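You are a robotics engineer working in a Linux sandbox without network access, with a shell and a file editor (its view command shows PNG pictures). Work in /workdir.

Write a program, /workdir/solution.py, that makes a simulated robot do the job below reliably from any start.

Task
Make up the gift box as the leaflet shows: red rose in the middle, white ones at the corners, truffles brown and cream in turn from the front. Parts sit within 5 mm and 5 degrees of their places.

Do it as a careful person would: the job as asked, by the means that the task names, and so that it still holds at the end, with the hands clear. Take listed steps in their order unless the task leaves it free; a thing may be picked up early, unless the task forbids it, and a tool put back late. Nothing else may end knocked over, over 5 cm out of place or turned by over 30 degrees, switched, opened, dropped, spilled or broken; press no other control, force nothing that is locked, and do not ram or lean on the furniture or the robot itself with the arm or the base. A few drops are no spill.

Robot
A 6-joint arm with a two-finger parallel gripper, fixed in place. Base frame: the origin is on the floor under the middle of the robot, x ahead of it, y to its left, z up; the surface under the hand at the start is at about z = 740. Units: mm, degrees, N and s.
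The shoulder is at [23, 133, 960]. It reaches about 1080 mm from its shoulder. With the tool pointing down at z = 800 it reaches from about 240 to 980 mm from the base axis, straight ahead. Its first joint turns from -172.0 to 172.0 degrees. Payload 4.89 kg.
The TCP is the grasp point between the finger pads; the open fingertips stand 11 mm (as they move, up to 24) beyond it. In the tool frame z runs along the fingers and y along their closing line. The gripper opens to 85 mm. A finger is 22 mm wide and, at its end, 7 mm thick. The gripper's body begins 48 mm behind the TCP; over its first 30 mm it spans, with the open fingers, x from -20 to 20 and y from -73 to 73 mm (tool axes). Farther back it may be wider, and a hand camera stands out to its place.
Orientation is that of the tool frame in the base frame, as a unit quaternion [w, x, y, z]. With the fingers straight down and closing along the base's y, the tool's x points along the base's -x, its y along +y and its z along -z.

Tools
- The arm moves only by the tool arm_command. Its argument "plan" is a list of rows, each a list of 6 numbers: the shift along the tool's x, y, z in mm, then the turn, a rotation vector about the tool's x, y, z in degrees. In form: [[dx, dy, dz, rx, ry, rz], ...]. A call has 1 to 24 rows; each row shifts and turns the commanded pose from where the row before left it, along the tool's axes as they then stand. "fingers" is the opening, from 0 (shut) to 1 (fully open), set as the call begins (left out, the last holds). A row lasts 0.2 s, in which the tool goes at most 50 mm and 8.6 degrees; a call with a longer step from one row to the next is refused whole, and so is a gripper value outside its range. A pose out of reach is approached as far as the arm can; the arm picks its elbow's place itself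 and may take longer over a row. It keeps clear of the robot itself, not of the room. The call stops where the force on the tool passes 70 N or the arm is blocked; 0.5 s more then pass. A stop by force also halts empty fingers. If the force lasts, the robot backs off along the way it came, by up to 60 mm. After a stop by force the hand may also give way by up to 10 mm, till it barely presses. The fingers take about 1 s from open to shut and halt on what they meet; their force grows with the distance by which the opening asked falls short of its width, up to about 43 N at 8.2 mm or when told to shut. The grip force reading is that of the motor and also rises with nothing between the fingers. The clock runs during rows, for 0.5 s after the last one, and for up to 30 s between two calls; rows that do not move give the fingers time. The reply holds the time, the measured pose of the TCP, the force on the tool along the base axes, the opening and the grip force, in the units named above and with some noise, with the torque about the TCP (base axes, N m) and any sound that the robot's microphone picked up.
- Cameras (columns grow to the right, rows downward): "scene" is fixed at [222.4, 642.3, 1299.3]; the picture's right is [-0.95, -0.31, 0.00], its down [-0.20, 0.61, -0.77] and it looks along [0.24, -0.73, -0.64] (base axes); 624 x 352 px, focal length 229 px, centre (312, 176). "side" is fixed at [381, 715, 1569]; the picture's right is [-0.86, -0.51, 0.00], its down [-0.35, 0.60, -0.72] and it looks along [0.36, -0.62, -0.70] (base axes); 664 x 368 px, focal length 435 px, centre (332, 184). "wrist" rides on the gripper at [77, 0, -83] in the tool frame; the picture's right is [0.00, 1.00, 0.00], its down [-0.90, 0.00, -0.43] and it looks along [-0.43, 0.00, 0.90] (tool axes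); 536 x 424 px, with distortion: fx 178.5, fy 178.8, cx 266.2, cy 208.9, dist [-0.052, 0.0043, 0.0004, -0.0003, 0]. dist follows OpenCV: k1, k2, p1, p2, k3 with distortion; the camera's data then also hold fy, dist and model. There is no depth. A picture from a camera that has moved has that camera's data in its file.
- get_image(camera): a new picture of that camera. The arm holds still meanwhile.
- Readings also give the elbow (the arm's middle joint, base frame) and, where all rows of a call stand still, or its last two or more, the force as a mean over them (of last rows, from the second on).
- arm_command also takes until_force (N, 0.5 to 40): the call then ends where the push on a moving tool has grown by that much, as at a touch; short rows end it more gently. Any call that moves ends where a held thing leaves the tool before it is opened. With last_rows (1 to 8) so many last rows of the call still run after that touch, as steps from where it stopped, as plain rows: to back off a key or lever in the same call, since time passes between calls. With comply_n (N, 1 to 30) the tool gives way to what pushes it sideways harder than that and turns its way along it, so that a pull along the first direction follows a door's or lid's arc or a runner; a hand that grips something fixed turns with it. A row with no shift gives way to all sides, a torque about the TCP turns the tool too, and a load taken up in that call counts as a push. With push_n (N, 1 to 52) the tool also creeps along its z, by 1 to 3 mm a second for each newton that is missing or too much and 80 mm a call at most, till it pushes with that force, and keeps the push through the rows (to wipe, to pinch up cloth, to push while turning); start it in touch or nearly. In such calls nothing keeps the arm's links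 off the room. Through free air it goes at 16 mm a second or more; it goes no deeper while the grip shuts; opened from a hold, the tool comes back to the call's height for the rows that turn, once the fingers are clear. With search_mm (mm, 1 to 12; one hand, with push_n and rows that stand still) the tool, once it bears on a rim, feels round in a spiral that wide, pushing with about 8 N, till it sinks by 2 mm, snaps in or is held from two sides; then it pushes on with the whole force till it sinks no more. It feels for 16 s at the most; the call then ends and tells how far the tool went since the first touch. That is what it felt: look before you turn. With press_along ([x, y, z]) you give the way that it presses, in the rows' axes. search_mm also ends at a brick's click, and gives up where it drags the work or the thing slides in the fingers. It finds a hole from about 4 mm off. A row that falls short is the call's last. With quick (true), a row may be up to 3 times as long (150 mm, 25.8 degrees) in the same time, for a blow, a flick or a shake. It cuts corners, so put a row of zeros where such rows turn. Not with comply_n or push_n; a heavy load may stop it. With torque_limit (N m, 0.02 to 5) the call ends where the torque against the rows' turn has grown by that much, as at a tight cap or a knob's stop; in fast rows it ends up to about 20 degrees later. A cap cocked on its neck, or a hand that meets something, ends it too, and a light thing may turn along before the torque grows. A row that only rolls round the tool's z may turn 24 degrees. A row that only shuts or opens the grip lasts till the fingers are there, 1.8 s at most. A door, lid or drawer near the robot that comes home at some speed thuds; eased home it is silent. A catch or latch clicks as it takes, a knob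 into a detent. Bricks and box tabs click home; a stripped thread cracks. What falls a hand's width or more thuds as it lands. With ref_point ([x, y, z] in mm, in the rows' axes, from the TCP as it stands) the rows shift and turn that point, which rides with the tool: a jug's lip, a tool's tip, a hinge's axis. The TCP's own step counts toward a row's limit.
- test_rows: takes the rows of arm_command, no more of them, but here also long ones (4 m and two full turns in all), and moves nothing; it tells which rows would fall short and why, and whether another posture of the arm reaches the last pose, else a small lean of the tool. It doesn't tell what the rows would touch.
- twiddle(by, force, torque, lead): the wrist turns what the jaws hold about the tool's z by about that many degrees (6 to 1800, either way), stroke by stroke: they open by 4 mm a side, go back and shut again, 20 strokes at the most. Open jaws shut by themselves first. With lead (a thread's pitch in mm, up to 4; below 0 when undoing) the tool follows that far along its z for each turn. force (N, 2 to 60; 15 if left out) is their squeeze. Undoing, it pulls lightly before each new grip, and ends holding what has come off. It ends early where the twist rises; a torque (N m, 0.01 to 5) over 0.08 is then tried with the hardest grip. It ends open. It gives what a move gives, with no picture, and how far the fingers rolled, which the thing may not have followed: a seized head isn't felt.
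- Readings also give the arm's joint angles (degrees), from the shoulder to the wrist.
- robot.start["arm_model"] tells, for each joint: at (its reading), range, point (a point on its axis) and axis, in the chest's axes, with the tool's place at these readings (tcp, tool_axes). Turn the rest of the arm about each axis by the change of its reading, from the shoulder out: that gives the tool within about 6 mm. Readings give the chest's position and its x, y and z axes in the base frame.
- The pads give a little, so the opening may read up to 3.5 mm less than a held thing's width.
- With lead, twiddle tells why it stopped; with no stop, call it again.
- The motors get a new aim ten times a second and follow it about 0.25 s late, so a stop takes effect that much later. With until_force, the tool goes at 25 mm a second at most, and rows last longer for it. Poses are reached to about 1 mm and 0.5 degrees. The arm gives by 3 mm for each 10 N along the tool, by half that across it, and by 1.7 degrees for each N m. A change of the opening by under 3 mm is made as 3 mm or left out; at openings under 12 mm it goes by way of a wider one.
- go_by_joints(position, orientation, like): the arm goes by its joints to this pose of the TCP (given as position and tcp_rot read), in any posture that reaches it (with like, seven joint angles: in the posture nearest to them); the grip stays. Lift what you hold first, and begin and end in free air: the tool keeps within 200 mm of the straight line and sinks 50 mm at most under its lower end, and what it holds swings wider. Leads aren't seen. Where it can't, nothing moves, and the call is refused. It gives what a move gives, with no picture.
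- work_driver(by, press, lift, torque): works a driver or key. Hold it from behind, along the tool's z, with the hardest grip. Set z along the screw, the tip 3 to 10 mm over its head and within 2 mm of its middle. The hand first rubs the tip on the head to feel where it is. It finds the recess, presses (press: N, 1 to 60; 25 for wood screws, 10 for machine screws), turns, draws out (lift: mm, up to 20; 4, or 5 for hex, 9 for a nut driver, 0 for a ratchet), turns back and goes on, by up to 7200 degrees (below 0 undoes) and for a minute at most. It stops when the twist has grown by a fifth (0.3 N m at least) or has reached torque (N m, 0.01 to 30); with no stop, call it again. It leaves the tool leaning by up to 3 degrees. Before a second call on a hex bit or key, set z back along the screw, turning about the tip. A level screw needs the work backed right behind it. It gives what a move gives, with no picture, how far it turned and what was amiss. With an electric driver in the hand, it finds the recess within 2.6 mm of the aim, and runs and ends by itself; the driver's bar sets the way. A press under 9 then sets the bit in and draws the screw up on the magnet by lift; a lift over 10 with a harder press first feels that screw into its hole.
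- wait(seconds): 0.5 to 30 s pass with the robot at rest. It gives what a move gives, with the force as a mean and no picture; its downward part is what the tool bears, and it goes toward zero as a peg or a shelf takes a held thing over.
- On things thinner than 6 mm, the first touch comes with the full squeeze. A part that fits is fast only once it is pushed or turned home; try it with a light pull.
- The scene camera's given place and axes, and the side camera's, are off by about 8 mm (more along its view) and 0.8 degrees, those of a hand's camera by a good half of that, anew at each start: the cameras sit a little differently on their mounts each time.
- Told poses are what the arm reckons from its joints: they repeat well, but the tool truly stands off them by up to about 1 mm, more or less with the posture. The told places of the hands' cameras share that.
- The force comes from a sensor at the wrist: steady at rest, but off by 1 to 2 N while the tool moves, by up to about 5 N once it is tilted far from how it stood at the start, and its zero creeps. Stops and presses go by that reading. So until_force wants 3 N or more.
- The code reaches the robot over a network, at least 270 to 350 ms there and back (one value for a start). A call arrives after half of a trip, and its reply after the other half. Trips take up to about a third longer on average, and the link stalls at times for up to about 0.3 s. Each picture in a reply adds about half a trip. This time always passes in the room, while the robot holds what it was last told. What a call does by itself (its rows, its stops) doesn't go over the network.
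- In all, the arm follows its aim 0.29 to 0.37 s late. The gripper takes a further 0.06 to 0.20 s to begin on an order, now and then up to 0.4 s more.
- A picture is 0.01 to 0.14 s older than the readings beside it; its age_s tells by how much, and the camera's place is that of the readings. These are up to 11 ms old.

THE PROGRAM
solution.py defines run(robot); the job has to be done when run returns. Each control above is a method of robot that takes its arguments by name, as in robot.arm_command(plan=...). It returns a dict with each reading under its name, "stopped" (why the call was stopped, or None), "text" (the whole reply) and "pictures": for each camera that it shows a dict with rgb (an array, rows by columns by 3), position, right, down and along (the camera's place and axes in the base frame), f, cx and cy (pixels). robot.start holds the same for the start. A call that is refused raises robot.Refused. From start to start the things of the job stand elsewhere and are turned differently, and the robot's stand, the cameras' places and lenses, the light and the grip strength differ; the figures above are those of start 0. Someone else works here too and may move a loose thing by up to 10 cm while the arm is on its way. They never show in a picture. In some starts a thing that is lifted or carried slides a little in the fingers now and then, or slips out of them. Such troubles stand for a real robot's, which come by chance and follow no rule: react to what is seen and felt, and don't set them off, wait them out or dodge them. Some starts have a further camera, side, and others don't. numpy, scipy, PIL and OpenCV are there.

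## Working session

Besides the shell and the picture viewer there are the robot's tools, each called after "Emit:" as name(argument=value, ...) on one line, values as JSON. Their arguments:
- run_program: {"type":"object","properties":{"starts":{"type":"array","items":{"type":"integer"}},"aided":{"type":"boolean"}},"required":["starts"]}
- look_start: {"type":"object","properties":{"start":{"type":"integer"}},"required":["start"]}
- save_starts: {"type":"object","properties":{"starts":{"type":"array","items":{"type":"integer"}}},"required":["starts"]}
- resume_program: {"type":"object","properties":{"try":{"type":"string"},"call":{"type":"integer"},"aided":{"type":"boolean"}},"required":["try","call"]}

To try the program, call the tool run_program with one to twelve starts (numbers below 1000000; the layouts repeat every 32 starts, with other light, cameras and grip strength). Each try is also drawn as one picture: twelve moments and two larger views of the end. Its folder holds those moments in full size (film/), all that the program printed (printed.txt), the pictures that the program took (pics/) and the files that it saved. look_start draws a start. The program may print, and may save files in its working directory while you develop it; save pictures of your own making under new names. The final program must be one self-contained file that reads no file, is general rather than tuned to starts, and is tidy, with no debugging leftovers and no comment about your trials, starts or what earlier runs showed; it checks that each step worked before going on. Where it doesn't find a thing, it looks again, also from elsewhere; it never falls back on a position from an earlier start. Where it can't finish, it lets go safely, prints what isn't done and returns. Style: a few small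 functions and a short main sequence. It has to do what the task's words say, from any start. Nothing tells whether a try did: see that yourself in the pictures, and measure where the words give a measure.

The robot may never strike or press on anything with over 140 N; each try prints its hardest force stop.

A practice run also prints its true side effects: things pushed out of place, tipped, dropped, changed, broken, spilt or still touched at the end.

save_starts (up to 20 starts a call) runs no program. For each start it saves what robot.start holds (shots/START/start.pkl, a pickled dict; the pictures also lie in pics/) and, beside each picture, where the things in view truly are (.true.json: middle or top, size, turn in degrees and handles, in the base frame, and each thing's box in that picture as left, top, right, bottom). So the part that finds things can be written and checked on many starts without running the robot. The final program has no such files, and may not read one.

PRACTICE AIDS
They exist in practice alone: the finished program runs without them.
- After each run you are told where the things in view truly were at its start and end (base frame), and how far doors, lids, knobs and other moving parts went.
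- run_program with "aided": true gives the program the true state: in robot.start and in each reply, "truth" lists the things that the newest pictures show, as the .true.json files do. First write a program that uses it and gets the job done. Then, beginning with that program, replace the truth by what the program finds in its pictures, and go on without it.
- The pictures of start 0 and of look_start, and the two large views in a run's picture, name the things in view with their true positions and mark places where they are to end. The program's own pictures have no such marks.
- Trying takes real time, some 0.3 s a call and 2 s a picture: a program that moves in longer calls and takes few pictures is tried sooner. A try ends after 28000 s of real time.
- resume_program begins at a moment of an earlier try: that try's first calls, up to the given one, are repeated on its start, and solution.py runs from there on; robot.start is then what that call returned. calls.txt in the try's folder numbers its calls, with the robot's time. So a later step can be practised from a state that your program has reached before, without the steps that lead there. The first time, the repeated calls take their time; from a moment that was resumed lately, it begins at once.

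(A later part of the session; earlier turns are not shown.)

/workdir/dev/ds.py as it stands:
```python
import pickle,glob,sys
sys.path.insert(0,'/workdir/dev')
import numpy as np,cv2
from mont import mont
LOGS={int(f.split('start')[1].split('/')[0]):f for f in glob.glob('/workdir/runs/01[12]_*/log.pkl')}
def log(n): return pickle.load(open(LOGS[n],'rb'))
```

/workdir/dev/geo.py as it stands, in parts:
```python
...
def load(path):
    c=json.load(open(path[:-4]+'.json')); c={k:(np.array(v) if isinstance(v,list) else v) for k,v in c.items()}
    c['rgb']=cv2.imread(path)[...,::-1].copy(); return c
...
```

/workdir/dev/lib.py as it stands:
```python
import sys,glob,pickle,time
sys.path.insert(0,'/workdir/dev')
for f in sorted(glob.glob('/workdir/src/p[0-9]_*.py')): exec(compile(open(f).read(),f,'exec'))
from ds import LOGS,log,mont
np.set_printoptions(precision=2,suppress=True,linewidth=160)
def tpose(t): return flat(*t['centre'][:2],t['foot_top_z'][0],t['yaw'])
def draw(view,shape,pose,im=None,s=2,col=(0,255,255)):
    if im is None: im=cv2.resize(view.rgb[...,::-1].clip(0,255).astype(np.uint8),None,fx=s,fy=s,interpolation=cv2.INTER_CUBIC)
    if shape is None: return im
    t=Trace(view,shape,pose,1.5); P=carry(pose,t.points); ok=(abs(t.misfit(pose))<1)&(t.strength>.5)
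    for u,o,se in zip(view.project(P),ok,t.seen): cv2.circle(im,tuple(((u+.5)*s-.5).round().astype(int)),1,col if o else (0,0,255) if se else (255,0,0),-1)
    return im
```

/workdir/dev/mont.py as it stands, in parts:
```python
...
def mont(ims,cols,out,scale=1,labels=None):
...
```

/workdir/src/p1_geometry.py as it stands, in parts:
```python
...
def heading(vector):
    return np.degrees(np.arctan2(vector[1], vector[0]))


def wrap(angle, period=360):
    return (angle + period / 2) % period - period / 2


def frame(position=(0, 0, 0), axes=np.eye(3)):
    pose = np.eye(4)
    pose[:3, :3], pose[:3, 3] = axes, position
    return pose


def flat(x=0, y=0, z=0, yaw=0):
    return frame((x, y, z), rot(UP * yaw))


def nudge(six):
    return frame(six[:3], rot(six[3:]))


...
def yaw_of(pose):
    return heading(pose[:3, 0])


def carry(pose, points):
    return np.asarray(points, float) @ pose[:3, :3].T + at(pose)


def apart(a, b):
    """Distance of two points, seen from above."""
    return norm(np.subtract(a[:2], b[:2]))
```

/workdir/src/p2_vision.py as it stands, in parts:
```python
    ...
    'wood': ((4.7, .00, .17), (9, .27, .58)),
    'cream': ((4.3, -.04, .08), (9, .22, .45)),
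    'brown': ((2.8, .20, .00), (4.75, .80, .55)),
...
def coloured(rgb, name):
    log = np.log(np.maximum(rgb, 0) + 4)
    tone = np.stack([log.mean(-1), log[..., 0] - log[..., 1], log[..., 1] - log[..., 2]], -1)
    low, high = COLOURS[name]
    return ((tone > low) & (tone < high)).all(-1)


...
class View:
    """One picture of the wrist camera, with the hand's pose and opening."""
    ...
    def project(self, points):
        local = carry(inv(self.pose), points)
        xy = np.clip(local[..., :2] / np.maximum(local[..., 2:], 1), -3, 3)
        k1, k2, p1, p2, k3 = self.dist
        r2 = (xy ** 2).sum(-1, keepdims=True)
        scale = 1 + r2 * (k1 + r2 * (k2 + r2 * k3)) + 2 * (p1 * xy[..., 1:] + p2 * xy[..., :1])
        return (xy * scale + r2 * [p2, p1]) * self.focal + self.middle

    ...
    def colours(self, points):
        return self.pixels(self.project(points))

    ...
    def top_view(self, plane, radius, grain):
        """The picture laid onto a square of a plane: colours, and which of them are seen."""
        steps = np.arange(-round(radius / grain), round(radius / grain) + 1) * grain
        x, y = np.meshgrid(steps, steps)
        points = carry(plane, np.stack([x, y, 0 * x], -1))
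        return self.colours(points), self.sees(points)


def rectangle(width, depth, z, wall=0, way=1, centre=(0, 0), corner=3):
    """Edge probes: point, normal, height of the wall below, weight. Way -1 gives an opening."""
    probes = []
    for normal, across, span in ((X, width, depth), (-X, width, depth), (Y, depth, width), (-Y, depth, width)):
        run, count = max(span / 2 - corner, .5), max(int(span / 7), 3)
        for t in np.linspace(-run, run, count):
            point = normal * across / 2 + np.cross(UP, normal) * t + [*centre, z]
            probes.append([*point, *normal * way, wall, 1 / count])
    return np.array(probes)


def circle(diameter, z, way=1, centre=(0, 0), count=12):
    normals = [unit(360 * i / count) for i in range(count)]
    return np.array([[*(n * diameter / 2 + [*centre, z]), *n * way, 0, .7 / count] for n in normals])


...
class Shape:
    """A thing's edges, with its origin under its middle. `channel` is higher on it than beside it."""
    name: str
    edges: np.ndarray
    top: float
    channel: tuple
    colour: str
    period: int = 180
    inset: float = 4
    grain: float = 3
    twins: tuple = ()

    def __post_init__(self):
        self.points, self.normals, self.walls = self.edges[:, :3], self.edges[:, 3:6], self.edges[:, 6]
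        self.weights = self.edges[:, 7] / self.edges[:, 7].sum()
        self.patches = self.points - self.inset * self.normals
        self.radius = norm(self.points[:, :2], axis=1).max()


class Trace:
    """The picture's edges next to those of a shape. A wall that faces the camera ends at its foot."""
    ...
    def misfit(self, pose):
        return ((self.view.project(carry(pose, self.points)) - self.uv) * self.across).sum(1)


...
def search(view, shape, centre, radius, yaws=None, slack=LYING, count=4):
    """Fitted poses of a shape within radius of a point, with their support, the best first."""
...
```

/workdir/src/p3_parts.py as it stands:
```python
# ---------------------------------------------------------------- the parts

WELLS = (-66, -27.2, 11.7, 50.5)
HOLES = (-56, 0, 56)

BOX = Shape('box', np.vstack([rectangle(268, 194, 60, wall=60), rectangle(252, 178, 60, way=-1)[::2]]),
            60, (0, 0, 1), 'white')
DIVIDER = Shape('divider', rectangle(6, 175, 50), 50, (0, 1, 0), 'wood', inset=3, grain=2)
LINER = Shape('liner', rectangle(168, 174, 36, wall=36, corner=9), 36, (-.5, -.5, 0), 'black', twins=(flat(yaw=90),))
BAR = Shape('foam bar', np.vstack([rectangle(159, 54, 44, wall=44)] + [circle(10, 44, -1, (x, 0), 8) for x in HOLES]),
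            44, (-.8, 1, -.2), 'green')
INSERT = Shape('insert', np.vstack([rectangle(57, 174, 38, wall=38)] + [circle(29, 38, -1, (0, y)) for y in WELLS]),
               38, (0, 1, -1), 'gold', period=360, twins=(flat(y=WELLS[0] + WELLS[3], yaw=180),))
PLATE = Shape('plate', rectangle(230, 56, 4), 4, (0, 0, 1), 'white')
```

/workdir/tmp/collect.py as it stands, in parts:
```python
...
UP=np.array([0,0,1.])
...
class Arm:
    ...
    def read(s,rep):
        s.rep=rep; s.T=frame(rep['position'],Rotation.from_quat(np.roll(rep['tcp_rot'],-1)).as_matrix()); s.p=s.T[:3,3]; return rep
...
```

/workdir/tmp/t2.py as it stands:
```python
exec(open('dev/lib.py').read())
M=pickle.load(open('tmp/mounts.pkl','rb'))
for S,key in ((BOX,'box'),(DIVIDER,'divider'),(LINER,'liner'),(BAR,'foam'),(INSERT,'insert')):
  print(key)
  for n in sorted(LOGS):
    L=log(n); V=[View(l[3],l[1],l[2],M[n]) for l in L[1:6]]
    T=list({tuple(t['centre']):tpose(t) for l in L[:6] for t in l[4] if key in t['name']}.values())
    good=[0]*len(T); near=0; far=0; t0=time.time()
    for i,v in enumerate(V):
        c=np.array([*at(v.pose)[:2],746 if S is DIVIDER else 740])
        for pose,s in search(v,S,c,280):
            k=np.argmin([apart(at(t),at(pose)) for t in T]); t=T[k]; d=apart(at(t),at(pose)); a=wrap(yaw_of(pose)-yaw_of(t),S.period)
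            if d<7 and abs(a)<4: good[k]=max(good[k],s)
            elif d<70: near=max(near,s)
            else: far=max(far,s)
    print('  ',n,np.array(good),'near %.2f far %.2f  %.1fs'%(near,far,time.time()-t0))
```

View /workdir/tmp/a.png

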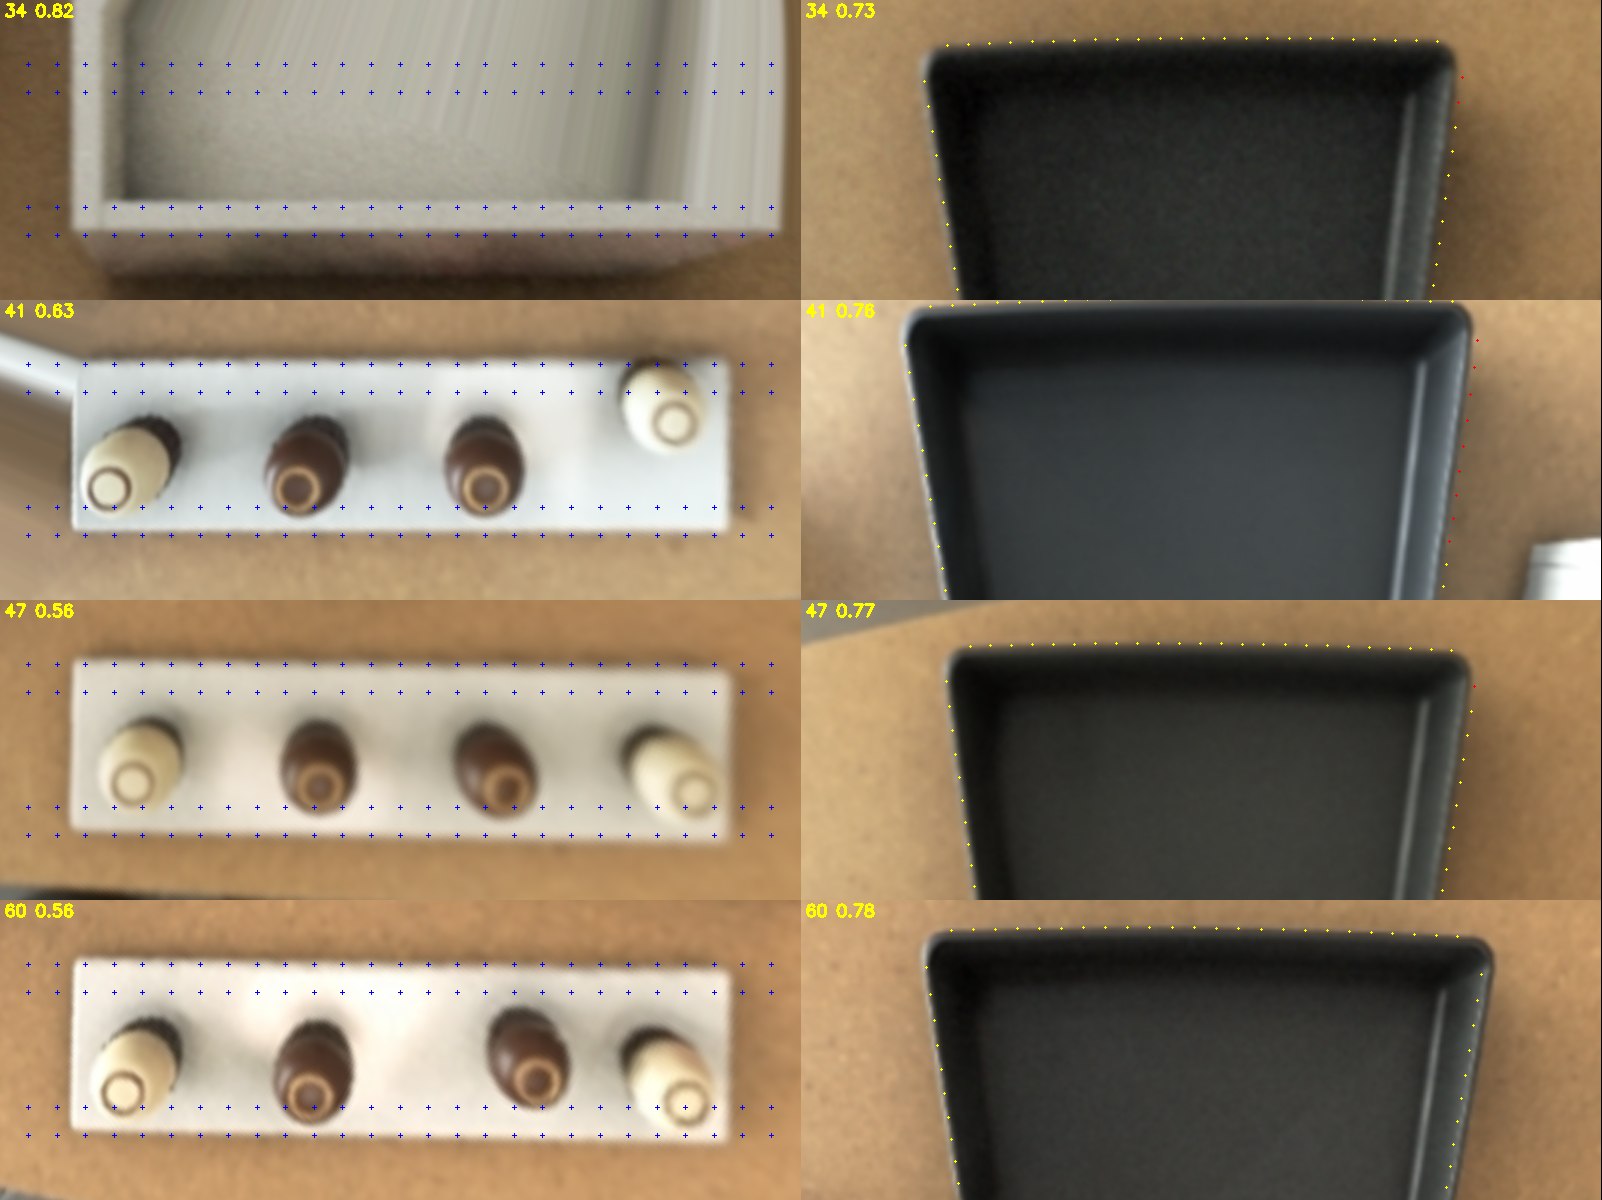

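```bash
cd /workdir; sed -i 's/36, (-.5, -.5, 0), .black./36, (-1, 0, .8), '"'black'"'/; s/rectangle(230, 56, 4), 4/rectangle(230, 60, 4), 4/' src/p3_parts.py
cat > tmp/t7.py <<'E'
exec(open('dev/lib.py').read())
M=pickle.load(open('tmp/mounts.pkl','rb'))
for S,key in ((DIVIDER,'divider'),(LINER,'liner'),(BAR,'foam'),(INSERT,'insert')):
  print(key)
  for n in sorted(LOGS):
    L=log(n); out=[]
    for l in [l for l in L if l[0]==key]:
        v=View(l[3],l[1],l[2],M[n]); t=min([tpose(t) for t in l[4] if key in t['name']],key=lambda t:apart(at(t),at(v.pose)))
        F=search(v,S,at(t)+[9,-7,0],40); p,s=F[0]
        oth=max([s for q,s in F if apart(at(q),at(p))>3 or abs(wrap(yaw_of(q)-yaw_of(p),S.period))>3]+[0])
        out.append(f'{(at(p)-at(t))[:2].round(1)} {wrap(yaw_of(p)-yaw_of(t),S.period):.1f} s{s:.2f}/{oth:.2f}')
    print('  ',n,*out)
E
python3 tmp/t7.py;  python3 tmp/t2.py | paste - - - - - - - - - | sed 's/near/n/g;s/far/f/g;s/ [0-9.]*s\b//g;s/\s\+/ /g' | grep liner
```

```text
divider
   34 [-0.9 -2.6] -0.2 s0.98/0.58
   40 [-0.7 -0.7] 0.6 s1.00/0.69
   41 [-2.7  0.1] 0.3 s1.00/0.67
   47 [-1.1  0.2] 0.4 s1.00/0.55
   53 [0.8 1.4] 0.2 s1.00/0.69
   56 [ 1.7 -0.5] -0.2 s1.00/0.50
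   60 [1.5 0.8] -0.3 s1.00/0.56
   61 [-0.6 -2.9] -0.1 s1.00/0.55
liner
   34 [-0.1 -1.3] -0.1 s0.96/0.51
   40 [-0.4 -0.4] 0.1 s0.97/0.51
   41 [-2.   0.7] 0.3 s0.89/0.38
   47 [-0.3  2.3] 0.4 s0.96/0.64
   53 [1.9 1.2] -0.0 s0.70/0.58
   56 [ 2.  -1.7] -0.4 s0.91/0.49
   60 [2.  0.4] -0.1 s0.94/0.67
   61 [-0.  -2.7] 0.1 s1.00/0.52
foam
   34 [-0.8 -2.3] -0.1 s0.86/0.34 [-0.9 -1.5] 0.4 s0.84/0.33
   40 [-1.2 -0.4] 0.2 s0.87/0.34 [-1.2 -0.7] -0.0 s0.87/0.38
   41 [-2.9  0.2] -0.2 s0.87/0.35
   47 [-0.4  1.5] 0.1 s0.86/0.34 [-0.4  1.6] 0.3 s0.94/0.49
   53 [0.8 1.9] 0.3 s0.86/0.33 [1.2 1. ] -0.1 s0.86/0.39 [2.1 1.7] 0.3 s0.86/0.34
   56 [ 1.4 -1.4] -0.3 s0.89/0.34 [ 1.4 -0.9] 0.1 s0.89/0.34 [ 1.7 -1.3] -0.3 s0.90/0.33
   60 [1.6 0.7] -0.0 s0.93/0.36 [ 1.2 -0. ] -0.7 s0.90/0.42
   61 [-0.8 -3.1] 0.1 s0.88/0.44
insert
   34 [-0.6 -1.9] -0.5 s0.80/0.63
   40 [-0.5 -0.3] 0.0 s0.96/0.67
   41 [-3.5  0.9] -0.0 s0.77/0.65
   47 [-0.5  2.2] 0.5 s0.79/0.66
   53 [1.7 1. ] 0.1 s0.75/0.60
   56 [ 3.3 -1.6] -0.5 s0.78/0.45
   60 [1.7 0.6] -0.2 s0.95/0.66
   61 [-1.2 -1.9] 0.1 s0.78/0.61
liner 34 [0.88] n 0.84 f 0.28 40 [1.] n 0.63 f 0.45 41 [1.] n 0.81 f 0.29 47 [0.86] n 0.87 f 0.15 53 [0.74] n 0.66 f 0.40 56 [0.48] n 0.58 f 0.43 60 [1.] n 0.72 f 0.17 61 [0.96] n 0.90 f 0.30 
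```

```bash
cd /workdir; cat > tmp/t8.py <<'E'
exec(open('dev/lib.py').read())
M=pickle.load(open('tmp/mounts.pkl','rb')); ims=[];lab=[]
for S,key,ns in ((INSERT,'insert',(41,53,60,34)),(BAR,'foam',(34,53)),(LINER,'liner',(53,56))):
  for n in ns:
    L=log(n); l=[l for l in L if l[0]==key][0]
    v=View(l[3],l[1],l[2],M[n]); t=min([tpose(t) for t in l[4] if key in t['name']],key=lambda t:apart(at(t),at(v.pose)))
    p,s=search(v,S,at(t)+[9,-7,0],40)[0]; k=4 if key!='liner' else 2
    im=draw(v,S,p,s=k); u=(v.project(at(p)+UP*40)*k).astype(int)
    if key=='foam': im=np.ascontiguousarray(np.rot90(im[max(u[1]-440,0):u[1]+360,u[0]-200:u[0]+200]))
    else: im=im[max(u[1]-200,0):u[1]+200,max(u[0]-400,0):u[0]+400]
    ims.append(im); lab.append(f'{n} {s:.2f}')
mont(ims,2,'tmp/a.png',1,lab)
E
python3 tmp/t8.py
```

```text
(no output)
```

View /workdir/tmp/a.png

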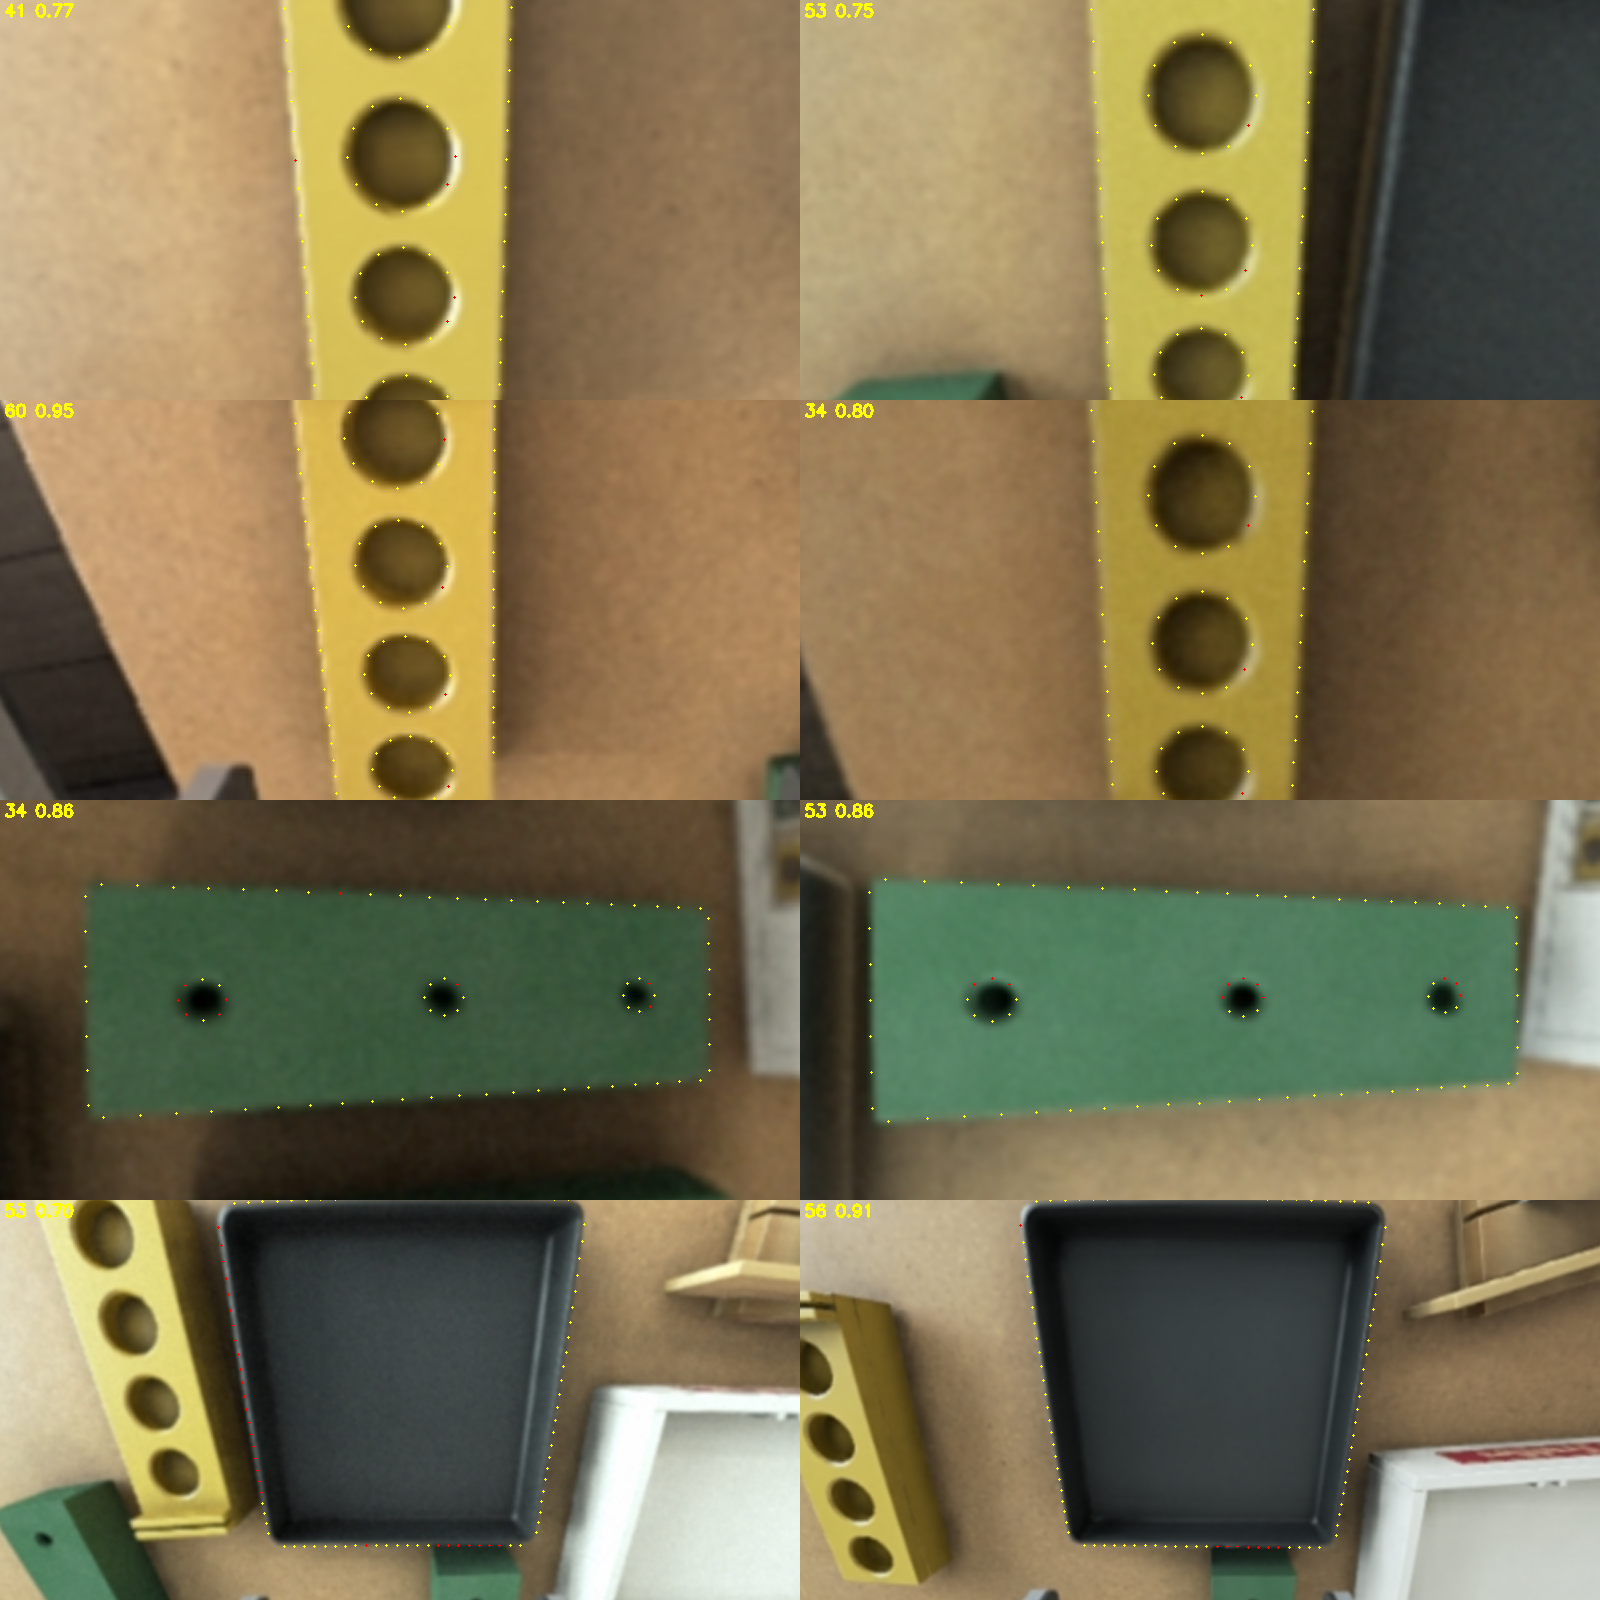

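```bash
cd /workdir; cat >> dev/lib.py <<'E'
import json
def old(run,pic,gap=30):
    f=glob.glob(f'/workdir/runs/{run}_*/pics/{pic:03d}_wrist.png')[0]; c=json.load(open(f[:-4]+'.json')); c['rgb']=cv2.imread(f)[...,::-1].copy(); c['dist']=np.array(c['dist'])
    v=View(c,np.eye(4),gap,nudge(np.load('/workdir/tmp/m0.npy')))
    C=frame([77,0,-83],np.array([[0,1,0],[-.903,0,-.43],[-.43,0,.903]]).T); v.tool=v.told@inv(C); return v
def rect(v,plane,r,g=.2,grid=10,crop=None):
    rgb,_=v.top_view(plane,r,g); im=np.ascontiguousarray(rgb[::-1,:,::-1].clip(0,255).astype(np.uint8)); c=im.shape[0]//2
    for x in range(-200,201,grid):
        for y in range(-200,201,grid): cv2.drawMarker(im,(int(round(c+x/g)),int(round(c-y/g))),(0,0,255) if x==0 or y==0 else (255,0,0),0,4)
    return im if crop is None else im[c-int(crop/g):c+int(crop/g)]
E
cat > tmp/t9.py <<'E'
exec(open('dev/lib.py').read())
M=pickle.load(open('tmp/mounts.pkl','rb')); ims=[];lab=[]
v=old('006',2); d,s=search(v,DIVIDER,np.array([609,60,746.]),120)[0]; print(at(d),yaw_of(d),s)
if d[:3,0]@X<0: d=d@flat(yaw=180)
for run,p in (('008',200),('008',166),('008',173)):
    v=old(run,p); ims.append(rect(v,d@flat(-18,0,14),65,.25)); lab.append(p)
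for n in (41,53,60):
    l=[l for l in log(n) if l[0]=='divider'][0]; v=View(l[3],l[1],l[2],M[n]); d,s=search(v,DIVIDER,np.array([*at(v.pose)[:2],746]),60)[0]
    if d[:3,0]@at(d)<0: d=d@flat(yaw=180)
    ims.append(rect(v,d@flat(-18,0,61),65,.25)); lab.append(n)
for n in (41,60,47):
    l=[l for l in log(n) if l[0]=='insert'][0]; v=View(l[3],l[1],l[2],M[n]); d,s=search(v,INSERT,np.array([*at(v.pose)[:2],740]),60)[0]
    ims.append(rect(v,d@flat(0,80,50),39,.15)); lab.append(f'{n} cam {at(inv(d)@v.pose).round()}')
mont(ims,3,'tmp/a.png',1,lab)
E
python3 tmp/t9.py
```

```text
[601.96  85.09 746.  ] 14.375691108827418 0.9642857142857143
```

View /workdir/tmp/a.png

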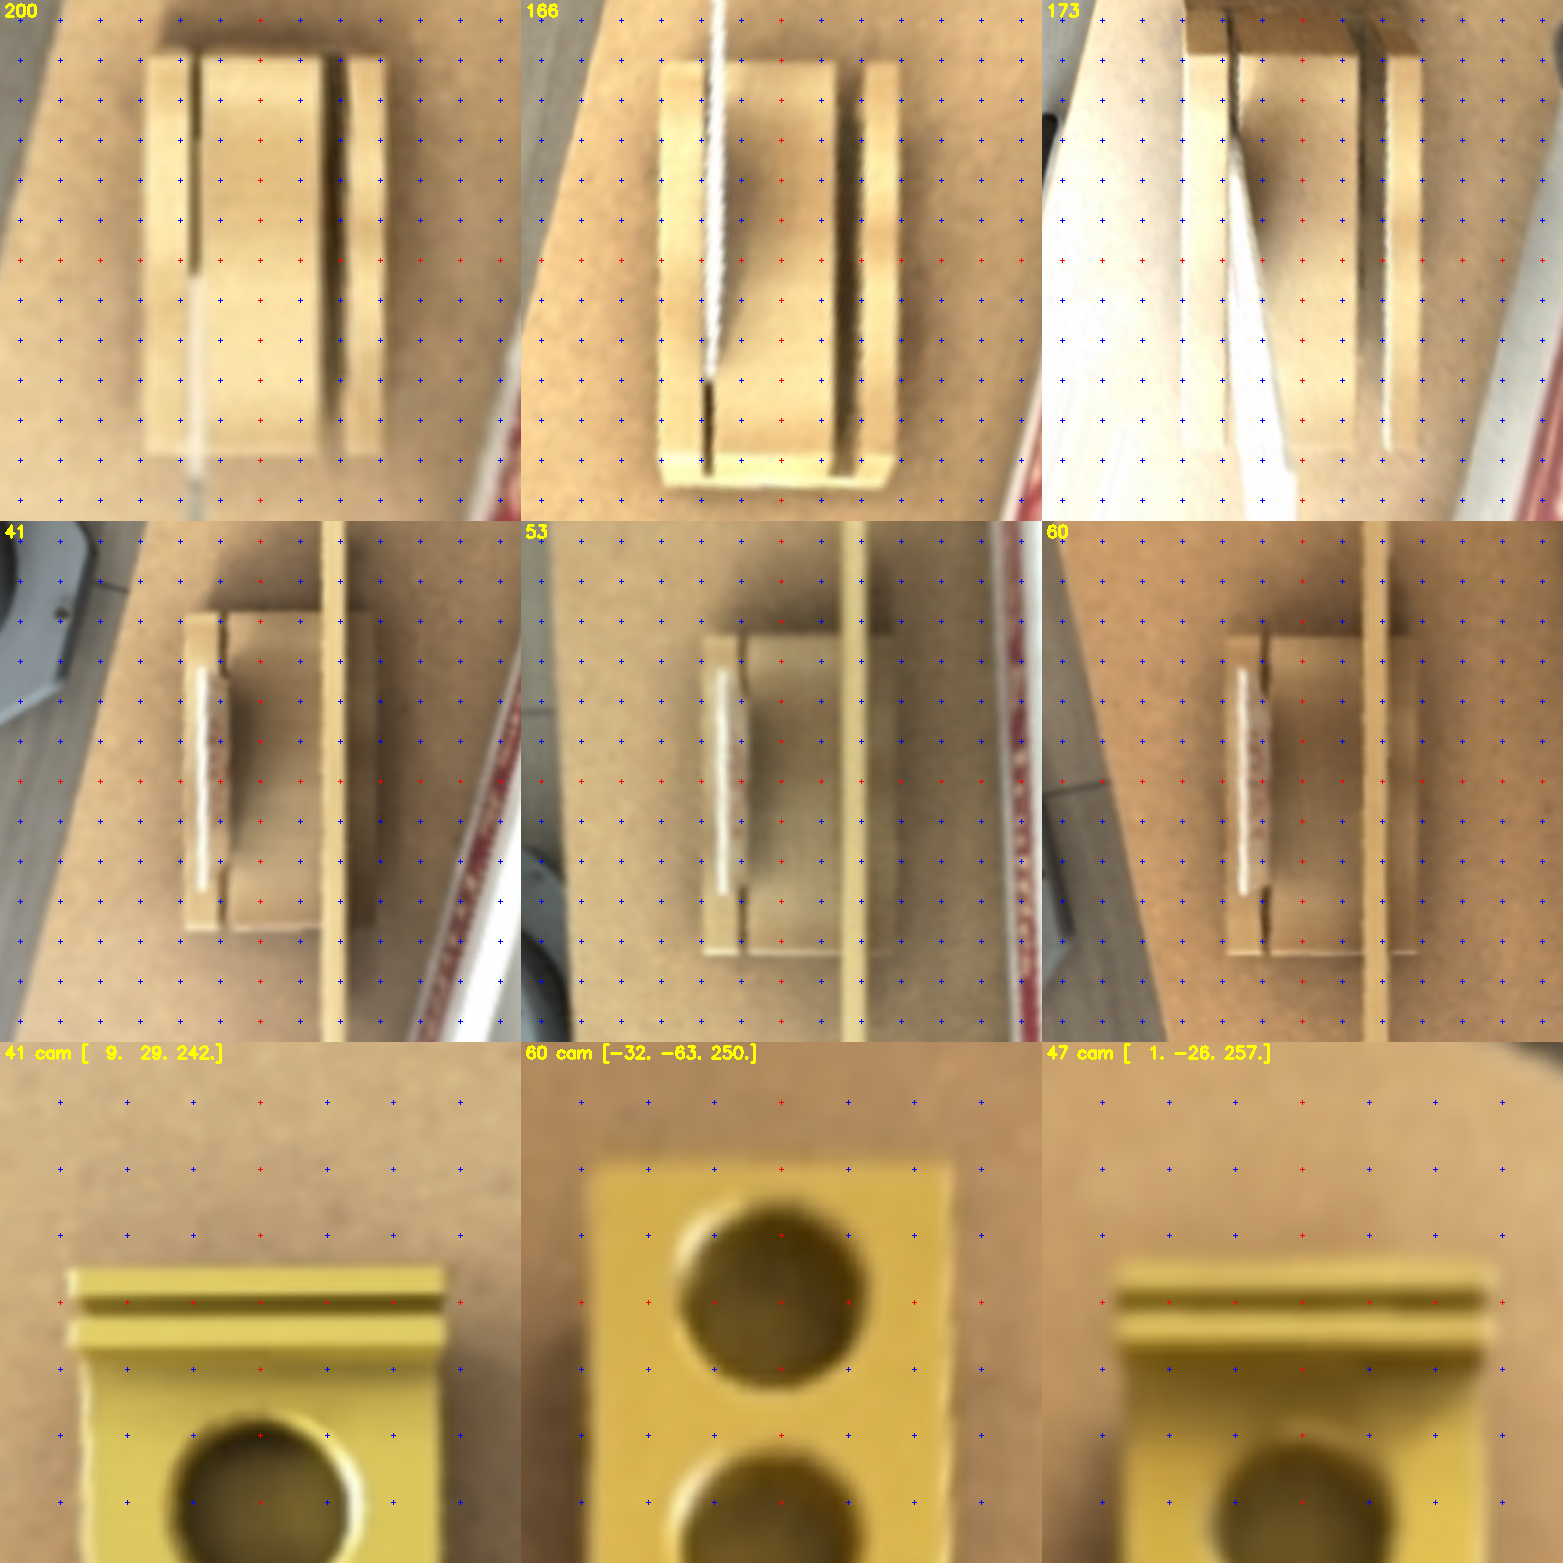

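```bash
cd /workdir; python3 - <<'E'
s=open('src/p2_vision.py').read()
a=s.index('def rectangle'); b=s.index('def circle')
s=s[:a]+'''def edge(middle, normal, length, wall=0):
    """Probes along a straight edge: point, outward normal, height of the wall below, weight."""
    count = max(int(length / 7), 3)
    return [[*(middle + t * np.cross(UP, normal)), *normal, wall, 1 / count]
            for t in np.linspace(-length / 2, length / 2, count)]


def rectangle(width, depth, z, wall=0, way=1, corner=3):
    """The edges of a block's top, or with way -1 of an opening."""
    sides = ((X, width, depth), (-X, width, depth), (Y, depth, width), (-Y, depth, width))
    return sum((edge(n * across / 2 + UP * z, n * way, max(length - 2 * corner, .5), wall)
                for n, across, length in sides), [])


'''+s[b:]
s=s.replace("return np.array([[*(n * diameter / 2 + [*centre, z]), *n * way, 0, .7 / count] for n in normals])","return [[*(n * diameter / 2 + [*centre, z]), *n * way, 0, .7 / count] for n in normals]")
s=s.replace("    edges: np.ndarray\n","    edges: list\n")
s=s.replace('''        self.points, self.normals, self.walls = self.edges[:, :3], self.edges[:, 3:6], self.edges[:, 6]
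        self.weights = self.edges[:, 7] / self.edges[:, 7].sum()
''','''        edges = np.array(self.edges)
        self.points, self.normals, self.walls = edges[:, :3], edges[:, 3:6], edges[:, 6]
        self.weights = edges[:, 7] / edges[:, 7].sum()
''')
s+='''def rose_heads(view, colour, centre, radius):
    """Rose heads of a colour: poses with x along the head's longer side, and their support."""
    grain = 1.5
    rgb, seen = view.top_view(frame([*centre[:2], TABLE + 92]), radius + 36, grain)
    mask = ndimage.binary_closing(coloured(rgb, colour), iterations=2)
    mask = ndimage.binary_opening(ndimage.binary_fill_holes(mask), iterations=2) & seen
    steps = (np.arange(len(mask)) - len(mask) // 2) * grain
    places = np.dstack(np.meshgrid(steps, steps))
    density = cv2.GaussianBlur(np.float32(mask), (0, 0), 11 / grain) - cv2.GaussianBlur(np.float32(mask), (0, 0), 24 / grain)
    found = []
    for spot in places[(density == ndimage.maximum_filter(density, 15)) & (density > .2)]:
        for _ in range(4):
            distance = norm(places - spot, axis=2)
            head = places[mask & (distance < 30)]
            spot = head.mean(0)
        spread, axes = np.linalg.eigh(np.cov(head.T))
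        short, long = 4 * np.sqrt(spread)
        around = (mask | ~seen)[(distance > 31) & (distance < 35)].mean()
        if 29 < short < 50 and 38 < long < 62:
            found.append((flat(*(centre[:2] + spot), TABLE, heading(axes[:, 1])), 1 - 2 * around, short, long))
    return sorted(found, key=lambda f: -f[1])


'''
open('src/p2_vision.py','w').write(s)
open('src/p3_parts.py','w').write('''# ---------------------------------------------------------------- the parts

WELLS = (-66, -27.2, 11.7, 50.5)
HOLES = (-56, 0, 56)
SLOT = 81

BOX = Shape('box', rectangle(268, 194, 60, wall=60) + rectangle(252, 178, 60, way=-1)[::2], 60, (0, 0, 1), 'white')
DIVIDER = Shape('divider', rectangle(6, 175, 50), 50, (0, 1, 0), 'wood', inset=3, grain=2)
LINER = Shape('liner', rectangle(168, 174, 36, wall=36, corner=9), 36, (-1, 0, .8), 'black', twins=(flat(yaw=90),))
BAR = Shape('foam bar', rectangle(159, 54, 44, wall=44) + [p for x in HOLES for p in circle(9, 43, -1, (x, 0), 8)],
            44, (-.8, 1, -.2), 'green')
INSERT = Shape('insert', edge([28.5, -8, 38], X, 152, 38) + edge([-28.5, -8, 38], -X, 152, 38)
               + edge([0, -87, 38], -Y, 50, 38) + edge([0, 87, 50], Y, 50, 50)
               + edge([0, SLOT - 1.6, 50], Y, 50) + edge([0, SLOT + 1.6, 50], -Y, 50)
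               + [p for y in WELLS for p in circle(29, 38, -1, (0, y))],
               38, (0, 1, -1), 'gold', period=360, inset=2.5, twins=(flat(y=WELLS[0] + WELLS[3], yaw=180),))
PLATE = Shape('plate', rectangle(230, 60, 4), 4, (0, 0, 1), 'white')
BROWN = Shape('brown truffle', circle(15, 30) + circle(10.4, 30, -1), 30, (.5, .5, 0), 'brown', 1, inset=-2.5, grain=1)
CREAM = Shape('cream truffle', circle(15, 30) + circle(10.4, 30, -1), 30, (0, -.5, -.5), 'cream', 1, inset=-2.5, grain=1)
CARD = Shape('card', rectangle(2, 55, 60), 60, (0, 0, 1), 'pale', inset=1, grain=1)


''')
s=open('src/p2_vision.py').read()
s=s.replace("    'cream':","    'pale': ((4.6, -.11, -.10), (9, .16, .28)),\n    'cream':")
open('src/p2_vision.py','w').write(s)
E
cat > tmp/t10.py <<'E'
exec(open('dev/lib.py').read())
M=pickle.load(open('tmp/mounts.pkl','rb')); R=[]
for n in sorted(LOGS):
    L=log(n); l=[l for l in L if l[0]=='insert']
    if l:
        l=l[0]; v=View(l[3],l[1],l[2],M[n]); t=tpose([t for t in l[4] if 'insert' in t['name']][0]); F=search(v,INSERT,at(t),60); p,s=F[0]
        tr=Trace(v,INSERT,p,2.5); mm=norm(v.project(carry(p,tr.points+INSERT.normals))-v.project(carry(p,tr.points)),axis=1); e=-tr.misfit(p)/mm
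        g=np.cumsum([0,21,21,7,7,7,7,12,12,12,12]); r=[np.median(e[a:b]) for a,b in zip(g[:6],g[1:7])]+[2*np.mean(e[a:b]*INSERT.normals[a:b,1]) for a,b in zip(g[6:],g[7:])]+[np.median(e[g[6]:])]
        R.append(r); print(n,'insert %.2f dyaw %.1f other %.2f'%(s,wrap(yaw_of(p)-yaw_of(t)),max([s for q,s in F if apart(at(q),at(p))>3]+[0])),np.array(r).round(1))
print(np.median(R,0))
for n in sorted(LOGS):
    L=log(n); V=[View(l[3],l[1],l[2],M[n]) for l in L[1:6]]
    F=sorted([f for v in V for f in search(v,PLATE,np.array([*at(v.pose)[:2],740]),280)],key=lambda f:-f[1]); p=F[0][0]
    o=max([s for q,s in F if apart(at(q),at(p))>70]+[0])
    l=[l for l in L if l[0]=='rose'][2]; v=View(l[3],l[1],l[2],M[n])
    print(n,'plate %.2f/%.2f'%(F[0][1],o),*[f"{S.name[:5]} "+' '.join(f'{at(inv(p)@q)[:2].round().astype(int)}{s:.2f}' for q,s in search(v,S,at(p)+3.5*UP,140,count=5)[:3]) for S in (BROWN,CREAM)],end=' ')
    l=[l for l in L if l[0]=='divider'][0]; v=View(l[3],l[1],l[2],M[n]); d,s=search(v,DIVIDER,np.array([*at(v.pose)[:2],746]),60)[0]
    F=search(v,CARD,at(d),120); print('card',at(inv(d)@F[0][0])[:2].round(1),'%.2f/%.2f'%(F[0][1],max([s for q,s in F if apart(at(q),at(F[0][0]))>5]+[0])))
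E
time python3 tmp/t10.py
cat > tmp/t11.py <<'E'
exec(open('dev/lib.py').read())
M=pickle.load(open('tmp/mounts.pkl','rb')); R=[]
for n in sorted(LOGS):
    L=log(n); out=[]
    for l in [l for l in L if l[0]=='rose']:
        v=View(l[3],l[1],l[2],M[n]); T=[t for t in l[4] if 'rose' in t['name']]
        F=[(c,)+f for c in ('red','white','pink') for f in rose_heads(v,c,at(v.pose),15) if apart(at(f[0]),at(v.pose))<30]
        for c,p,s,a,b in F:
            t=min(T,key=lambda t:apart(t['centre'],at(p))); out.append(f"{c} {(at(p)-t['centre'])[:2].round().astype(int)} dy {wrap(yaw_of(p)-t['yaw'],180):.0f} s{s:.2f} {b:.0f}x{a:.0f} ({t['size'][0]:.0f}x{t['size'][1]:.0f})")
    print(n,' | '.join(out)); out=[]
    for l in L[2:4]+[l for l in L if l[0]=='rose'][:1]:
        v=View(l[3],l[1],l[2],M[n]); T=[t for t in l[4] if 'rose' in t['name']]
        o=''
        for c in ('red','white','pink'):
            F=rose_heads(v,c,at(v.pose),260); g=[min(apart(t['centre'],at(f[0])) for t in T)<15 for f in F if f[1]>.4]
            o+=f'{c[0]}{sum(g)}'+('!'*(len(g)-sum(g)))
        out.append(o)
    print('     ',*out)
E
python3 tmp/t11.py
```

```text
34 insert 0.79 dyaw -0.5 other 0.60 [-0.1  0.1 -0.1 -1.2 -2.   1.3 -0.1  0.4  0.5 -0.2  0.2]
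40 insert 0.97 dyaw 0.1 other 0.55 [-0.3 -0.2 -0.1 -0.3 -1.4  0.8 -0.1  0.3  0.7  0.1 -0.1]
41 insert 0.86 dyaw -0.0 other 0.52 [-0.4 -0.4 -0.7 -0.8 -0.   0.2  0.6  0.8  1.   0.6 -0.3]
47 insert 0.94 dyaw 0.5 other 0.59 [-0.  -0.1 -0.3 -0.4 -1.   0.4  0.5  0.2 -0.1 -0.5  0.2]
53 insert 0.84 dyaw 0.1 other 0.57 [-0.1  0.  -0.6 -0.7 -1.4  0.8  0.4  0.8 -0.   0.4  0.1]
56 insert 0.55 dyaw -0.6 other 0.31 [-0.7 -0.3 -0.3  0.  -0.1 -0.1  0.2 -0.2 -0.5 -0.4 -0.1]
60 insert 0.95 dyaw -0.3 other 0.65 [-0.1 -0.1 -0.5 -0.1 -0.6  0.4  0.2  0.4  0.6  0.8 -0.4]
61 insert 0.91 dyaw 0.2 other 0.60 [ 0.   0.1 -1.5 -0.3 -0.3  0.2  0.9  1.   1.3  0.5  0.3]
[-0.09 -0.09 -0.39 -0.36 -0.83  0.4   0.3   0.41  0.55  0.26  0.02]
34 white [ 0 -5] dy -21 s1.00 46x37 (50x38) | pink [ 1 -2] dy -1 s1.00 51x34 (52x37) | white [0 0] dy -16 s1.00 46x37 (50x38)
      r1w4p4 r1w0p1 r0w4!!p3
40 white [-1 -3] dy -13 s1.00 48x38 (50x38) | pink [ 0 -2] dy -1 s1.00 52x35 (52x37) | white [1 0] dy -14 s1.00 48x39 (50x38)
      r1w4p4 r1w1!p1 r0w4!p3
41 white [ 0 -2] dy -15 s1.00 47x38 (50x38) | red [-1  0] dy -7 s1.00 42x34 (47x37) | pink [-2 -2] dy -3 s1.00 51x35 (52x37)
      r1w4p4 r0w0p1 r0w3!!p3
47 white [ 0 -1] dy -20 s1.00 46x36 (50x38) | white [1 3] dy -13 s1.00 46x36 (50x38)
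      r1w4p4 r0w0p0 r0w3!p4
53 white [ 0 -1] dy -16 s1.00 48x38 (50x38) | white [3 1] dy -16 s1.00 47x38 (50x38)
      r1w4!!p4 r1w1!p1 r0w4!p4
56 white [ 0 -2] dy -16 s1.00 46x38 (50x38) | pink [ 2 -3] dy -2 s1.00 51x35 (52x37) | white [ 4 -2] dy -16 s1.00 48x38 (50x38)
      r1w4p4 r1w0p1 r0w4!p3
60 white [ 3 -2] dy -15 s1.00 46x36 (50x38) | white [3 3] dy -15 s1.00 46x37 (50x38)
      r1w4p4 r0w1p1 r0w4!p3
61 white [ 1 -6] dy -15 s1.00 47x38 (50x38) | pink [ 1 -3] dy -2 s1.00 52x35 (52x37) | white [ 0 -1] dy -15 s1.00 48x38 (50x38)
      r1w4!p4 r0w1p1 r0w4!!p3Traceback (most recent call last):
  File "/workdir/tmp/t10.py", line 16, in <module>
    print(n,'plate %.2f/%.2f'%(F[0][1],o),*[f"{S.name[:5]} "+' '.join(f'{at(inv(p)@q)[:2].round().astype(int)}{s:.2f}' for q,s in search(v,S,at(p)+3.5*UP,140,count=5)[:3]) for S in (BROWN,CREAM)],end=' ')
                                                                                                                                  ~~~~~~^^^^^^^^^^^^^^^^^^^^^^^^^^^^^^
  File "/workdir/src/p2_vision.py", line 192, in search
    * match(tint, shape.patches @ turn, weights)
      ~~~~~^^^^^^^^^^^^^^^^^^^^^^^^^^^^^^^^^^^^^
  File "/workdir/src/p2_vision.py", line 187, in match
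    np.add.at(kernel, tuple((points / grain + half).round().astype(int).T[::-1]), values)
    ~~~~~~~~~^^^^^^^^^^^^^^^^^^^^^^^^^^^^^^^^^^^^^^^^^^^^^^^^^^^^^^^^^^^^^^^^^^^^^^^^^^^^
IndexError: index 19 is out of bounds for axis 0 with size 19

real	0m4.532s
user	0m4.540s
sys	0m0.130s
```

```bash
cd /workdir; sed -i 's/self.radius = norm(self.points\[:, :2\], axis=1).max()/self.radius = norm(np.vstack([self.points, self.patches])[:, :2], axis=1).max()/' src/p2_vision.py; sed -i 's/WELLS = .*/WELLS = (-65.6, -26.8, 12.1, 50.9)/; s/^SLOT = 81/SLOT = 80.4/' src/p3_parts.py; python3 tmp/t10.py | tail -8
```

```text
34 plate 0.97/0.58 brown [43 13]0.54 [32 13]0.49 [-44 -69]0.11 cream [-87   0]0.96 [-79 -16]0.50 [ -31 -142]0.36 card [-32.8   1.3] 1.00/0.59
40 plate 1.00/0.55 brown [-35 -10]0.43 [-29   3]0.41 [ 22 -10]0.40 cream [-90 -13]0.81 [ 72 -95]0.55 [-114   28]0.41 card [33.1  0.1] 1.00/0.71
41 plate 0.96/0.57 brown [-29   0]0.73 [29  0]0.62 [-25 -12]0.44 cream [ 87 -21]1.00 [-87   0]0.92 [32 -2]0.50 card [-32.8   0.9] 0.92/0.88
47 plate 1.00/0.52 brown [-29   2]0.62 [30  2]0.46 [ -66 -127]0.21 cream [-87   1]1.00 [87  1]0.92 [ -31 -108]0.53 card [-32.8   0.3] 1.00/0.65
53 plate 0.97/0.62 brown [ 32 -24]0.40 [ 43 -16]0.33 [ 33 -27]0.31 cream [-86   0]1.00 [-84  98]0.47 [-111  -84]0.40 card [33.   0.6] 1.00/0.77
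56 plate 1.00/0.60 brown [30  0]0.62 [-32 -12]0.45 [ 22 -10]0.39 cream [-87  -1]1.00 [87 -1]0.83 [ 87 -96]0.53 card [32.7  0.6] 0.92/0.45
60 plate 1.00/0.61 brown [41 -5]0.83 [-29   1]0.79 [-20  -7]0.48 cream [87  0]1.00 [-87   0]1.00 [ -26 -111]0.57 card [33.1  0.4] 1.00/0.80
61 plate 1.00/0.59 brown [-28   2]0.43 [-137  -95]0.24 [-130 -131]0.15 cream [-87   1]1.00 [88  1]0.79 [-85 -11]0.47 card [32.9  0.7] 0.75/0.56
```

```bash
cd /workdir; cat > tmp/t12.py <<'E'
exec(open('dev/lib.py').read())
M=pickle.load(open('tmp/mounts.pkl','rb')); ims=[];lab=[]
def tone(rgb):
    l=np.log(rgb+4); return np.stack([l.mean(-1),l[...,0]-l[...,1],l[...,1]-l[...,2]],-1)
for n in sorted(LOGS):
    L=log(n); V=[View(l[3],l[1],l[2],M[n]) for l in L[2:4]]
    p=max([f for v in V for f in search(v,PLATE,np.array([*at(v.pose)[:2],740]),280)],key=lambda f:f[1])[0]
    l=[l for l in L if l[0]=='rose'][2]; v=View(l[3],l[1],l[2],M[n]); p=fit(v,PLATE,p)[0]
    for S,x in ((BROWN,-29),(CREAM,-87)):
        q,s=fit(v,S,p@flat(x,0,3.5),windows=(2,1.5,1.5)); t=Trace(v,S,q,1.5); T=tone(v.colours(carry(q,S.patches)))
        print(n,S.name[:5],'%.2f'%s,'str',t.strength[:12].mean().round(2),t.strength[12:].mean().round(2),'mis',np.median(t.misfit(q)[:12]).round(2),np.median(t.misfit(q)[12:]).round(2),np.median(T[:12],0),np.median(T[12:],0))
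        ims.append(rect(v,q@flat(z=30),20,.2)); lab.append(n)
mont(ims,8,'tmp/a.png',1,lab)
E
python3 tmp/t12.py
```

```text
34 brown 0.37 str 0.71 1.0 mis -0.61 0.16 [4.87 0.11 0.13] [4.16 0.28 0.37]
34 cream 1.00 str 1.0 1.0 mis 0.25 -0.81 [5.18 0.04 0.11] [5.16 0.04 0.17]
40 brown 0.59 str 0.82 1.0 mis -0.7 -0.0 [5.06 0.03 0.06] [4.37 0.23 0.24]
40 cream 0.05 str 0.22 0.38 mis -1.06 0.09 [ 5.49 -0.03 -0.  ] [ 5.52 -0.02  0.  ]
41 brown 0.76 str 0.96 1.0 mis 0.6 -0.52 [4.98 0.04 0.03] [4.36 0.22 0.14]
41 cream 0.92 str 1.0 1.0 mis 0.67 -0.32 [ 5.34 -0.01  0.06] [5.4  0.   0.11]
47 brown 0.67 str 0.75 1.0 mis 0.39 -0.53 [4.93 0.12 0.13] [4.51 0.27 0.3 ]
47 cream 1.00 str 1.0 1.0 mis 0.3 -0.63 [5.32 0.05 0.15] [5.34 0.07 0.19]
53 brown 0.10 str 0.58 1.0 mis -0.54 0.1 [5.11 0.   0.06] [4.54 0.18 0.27]
53 cream 1.00 str 1.0 1.0 mis 0.2 -0.74 [ 5.48 -0.01  0.06] [ 5.45 -0.01  0.12]
56 brown 0.43 str 0.75 1.0 mis 0.03 -0.06 [5.04 0.02 0.05] [4.44 0.2  0.21]
56 cream 1.00 str 1.0 1.0 mis 0.25 -0.52 [ 5.32 -0.01  0.08] [5.36 0.01 0.13]
60 brown 0.98 str 0.95 1.0 mis 0.51 -0.52 [5.04 0.13 0.1 ] [4.58 0.27 0.24]
60 cream 1.00 str 1.0 1.0 mis 0.46 -0.42 [5.43 0.05 0.11] [5.46 0.06 0.17]
61 brown 0.47 str 0.67 1.0 mis -0.59 -0.16 [5.02 0.07 0.07] [4.52 0.25 0.27]
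61 cream 1.00 str 1.0 1.0 mis 0.15 -0.69 [5.51 0.01 0.07] [5.47 0.03 0.14]
```

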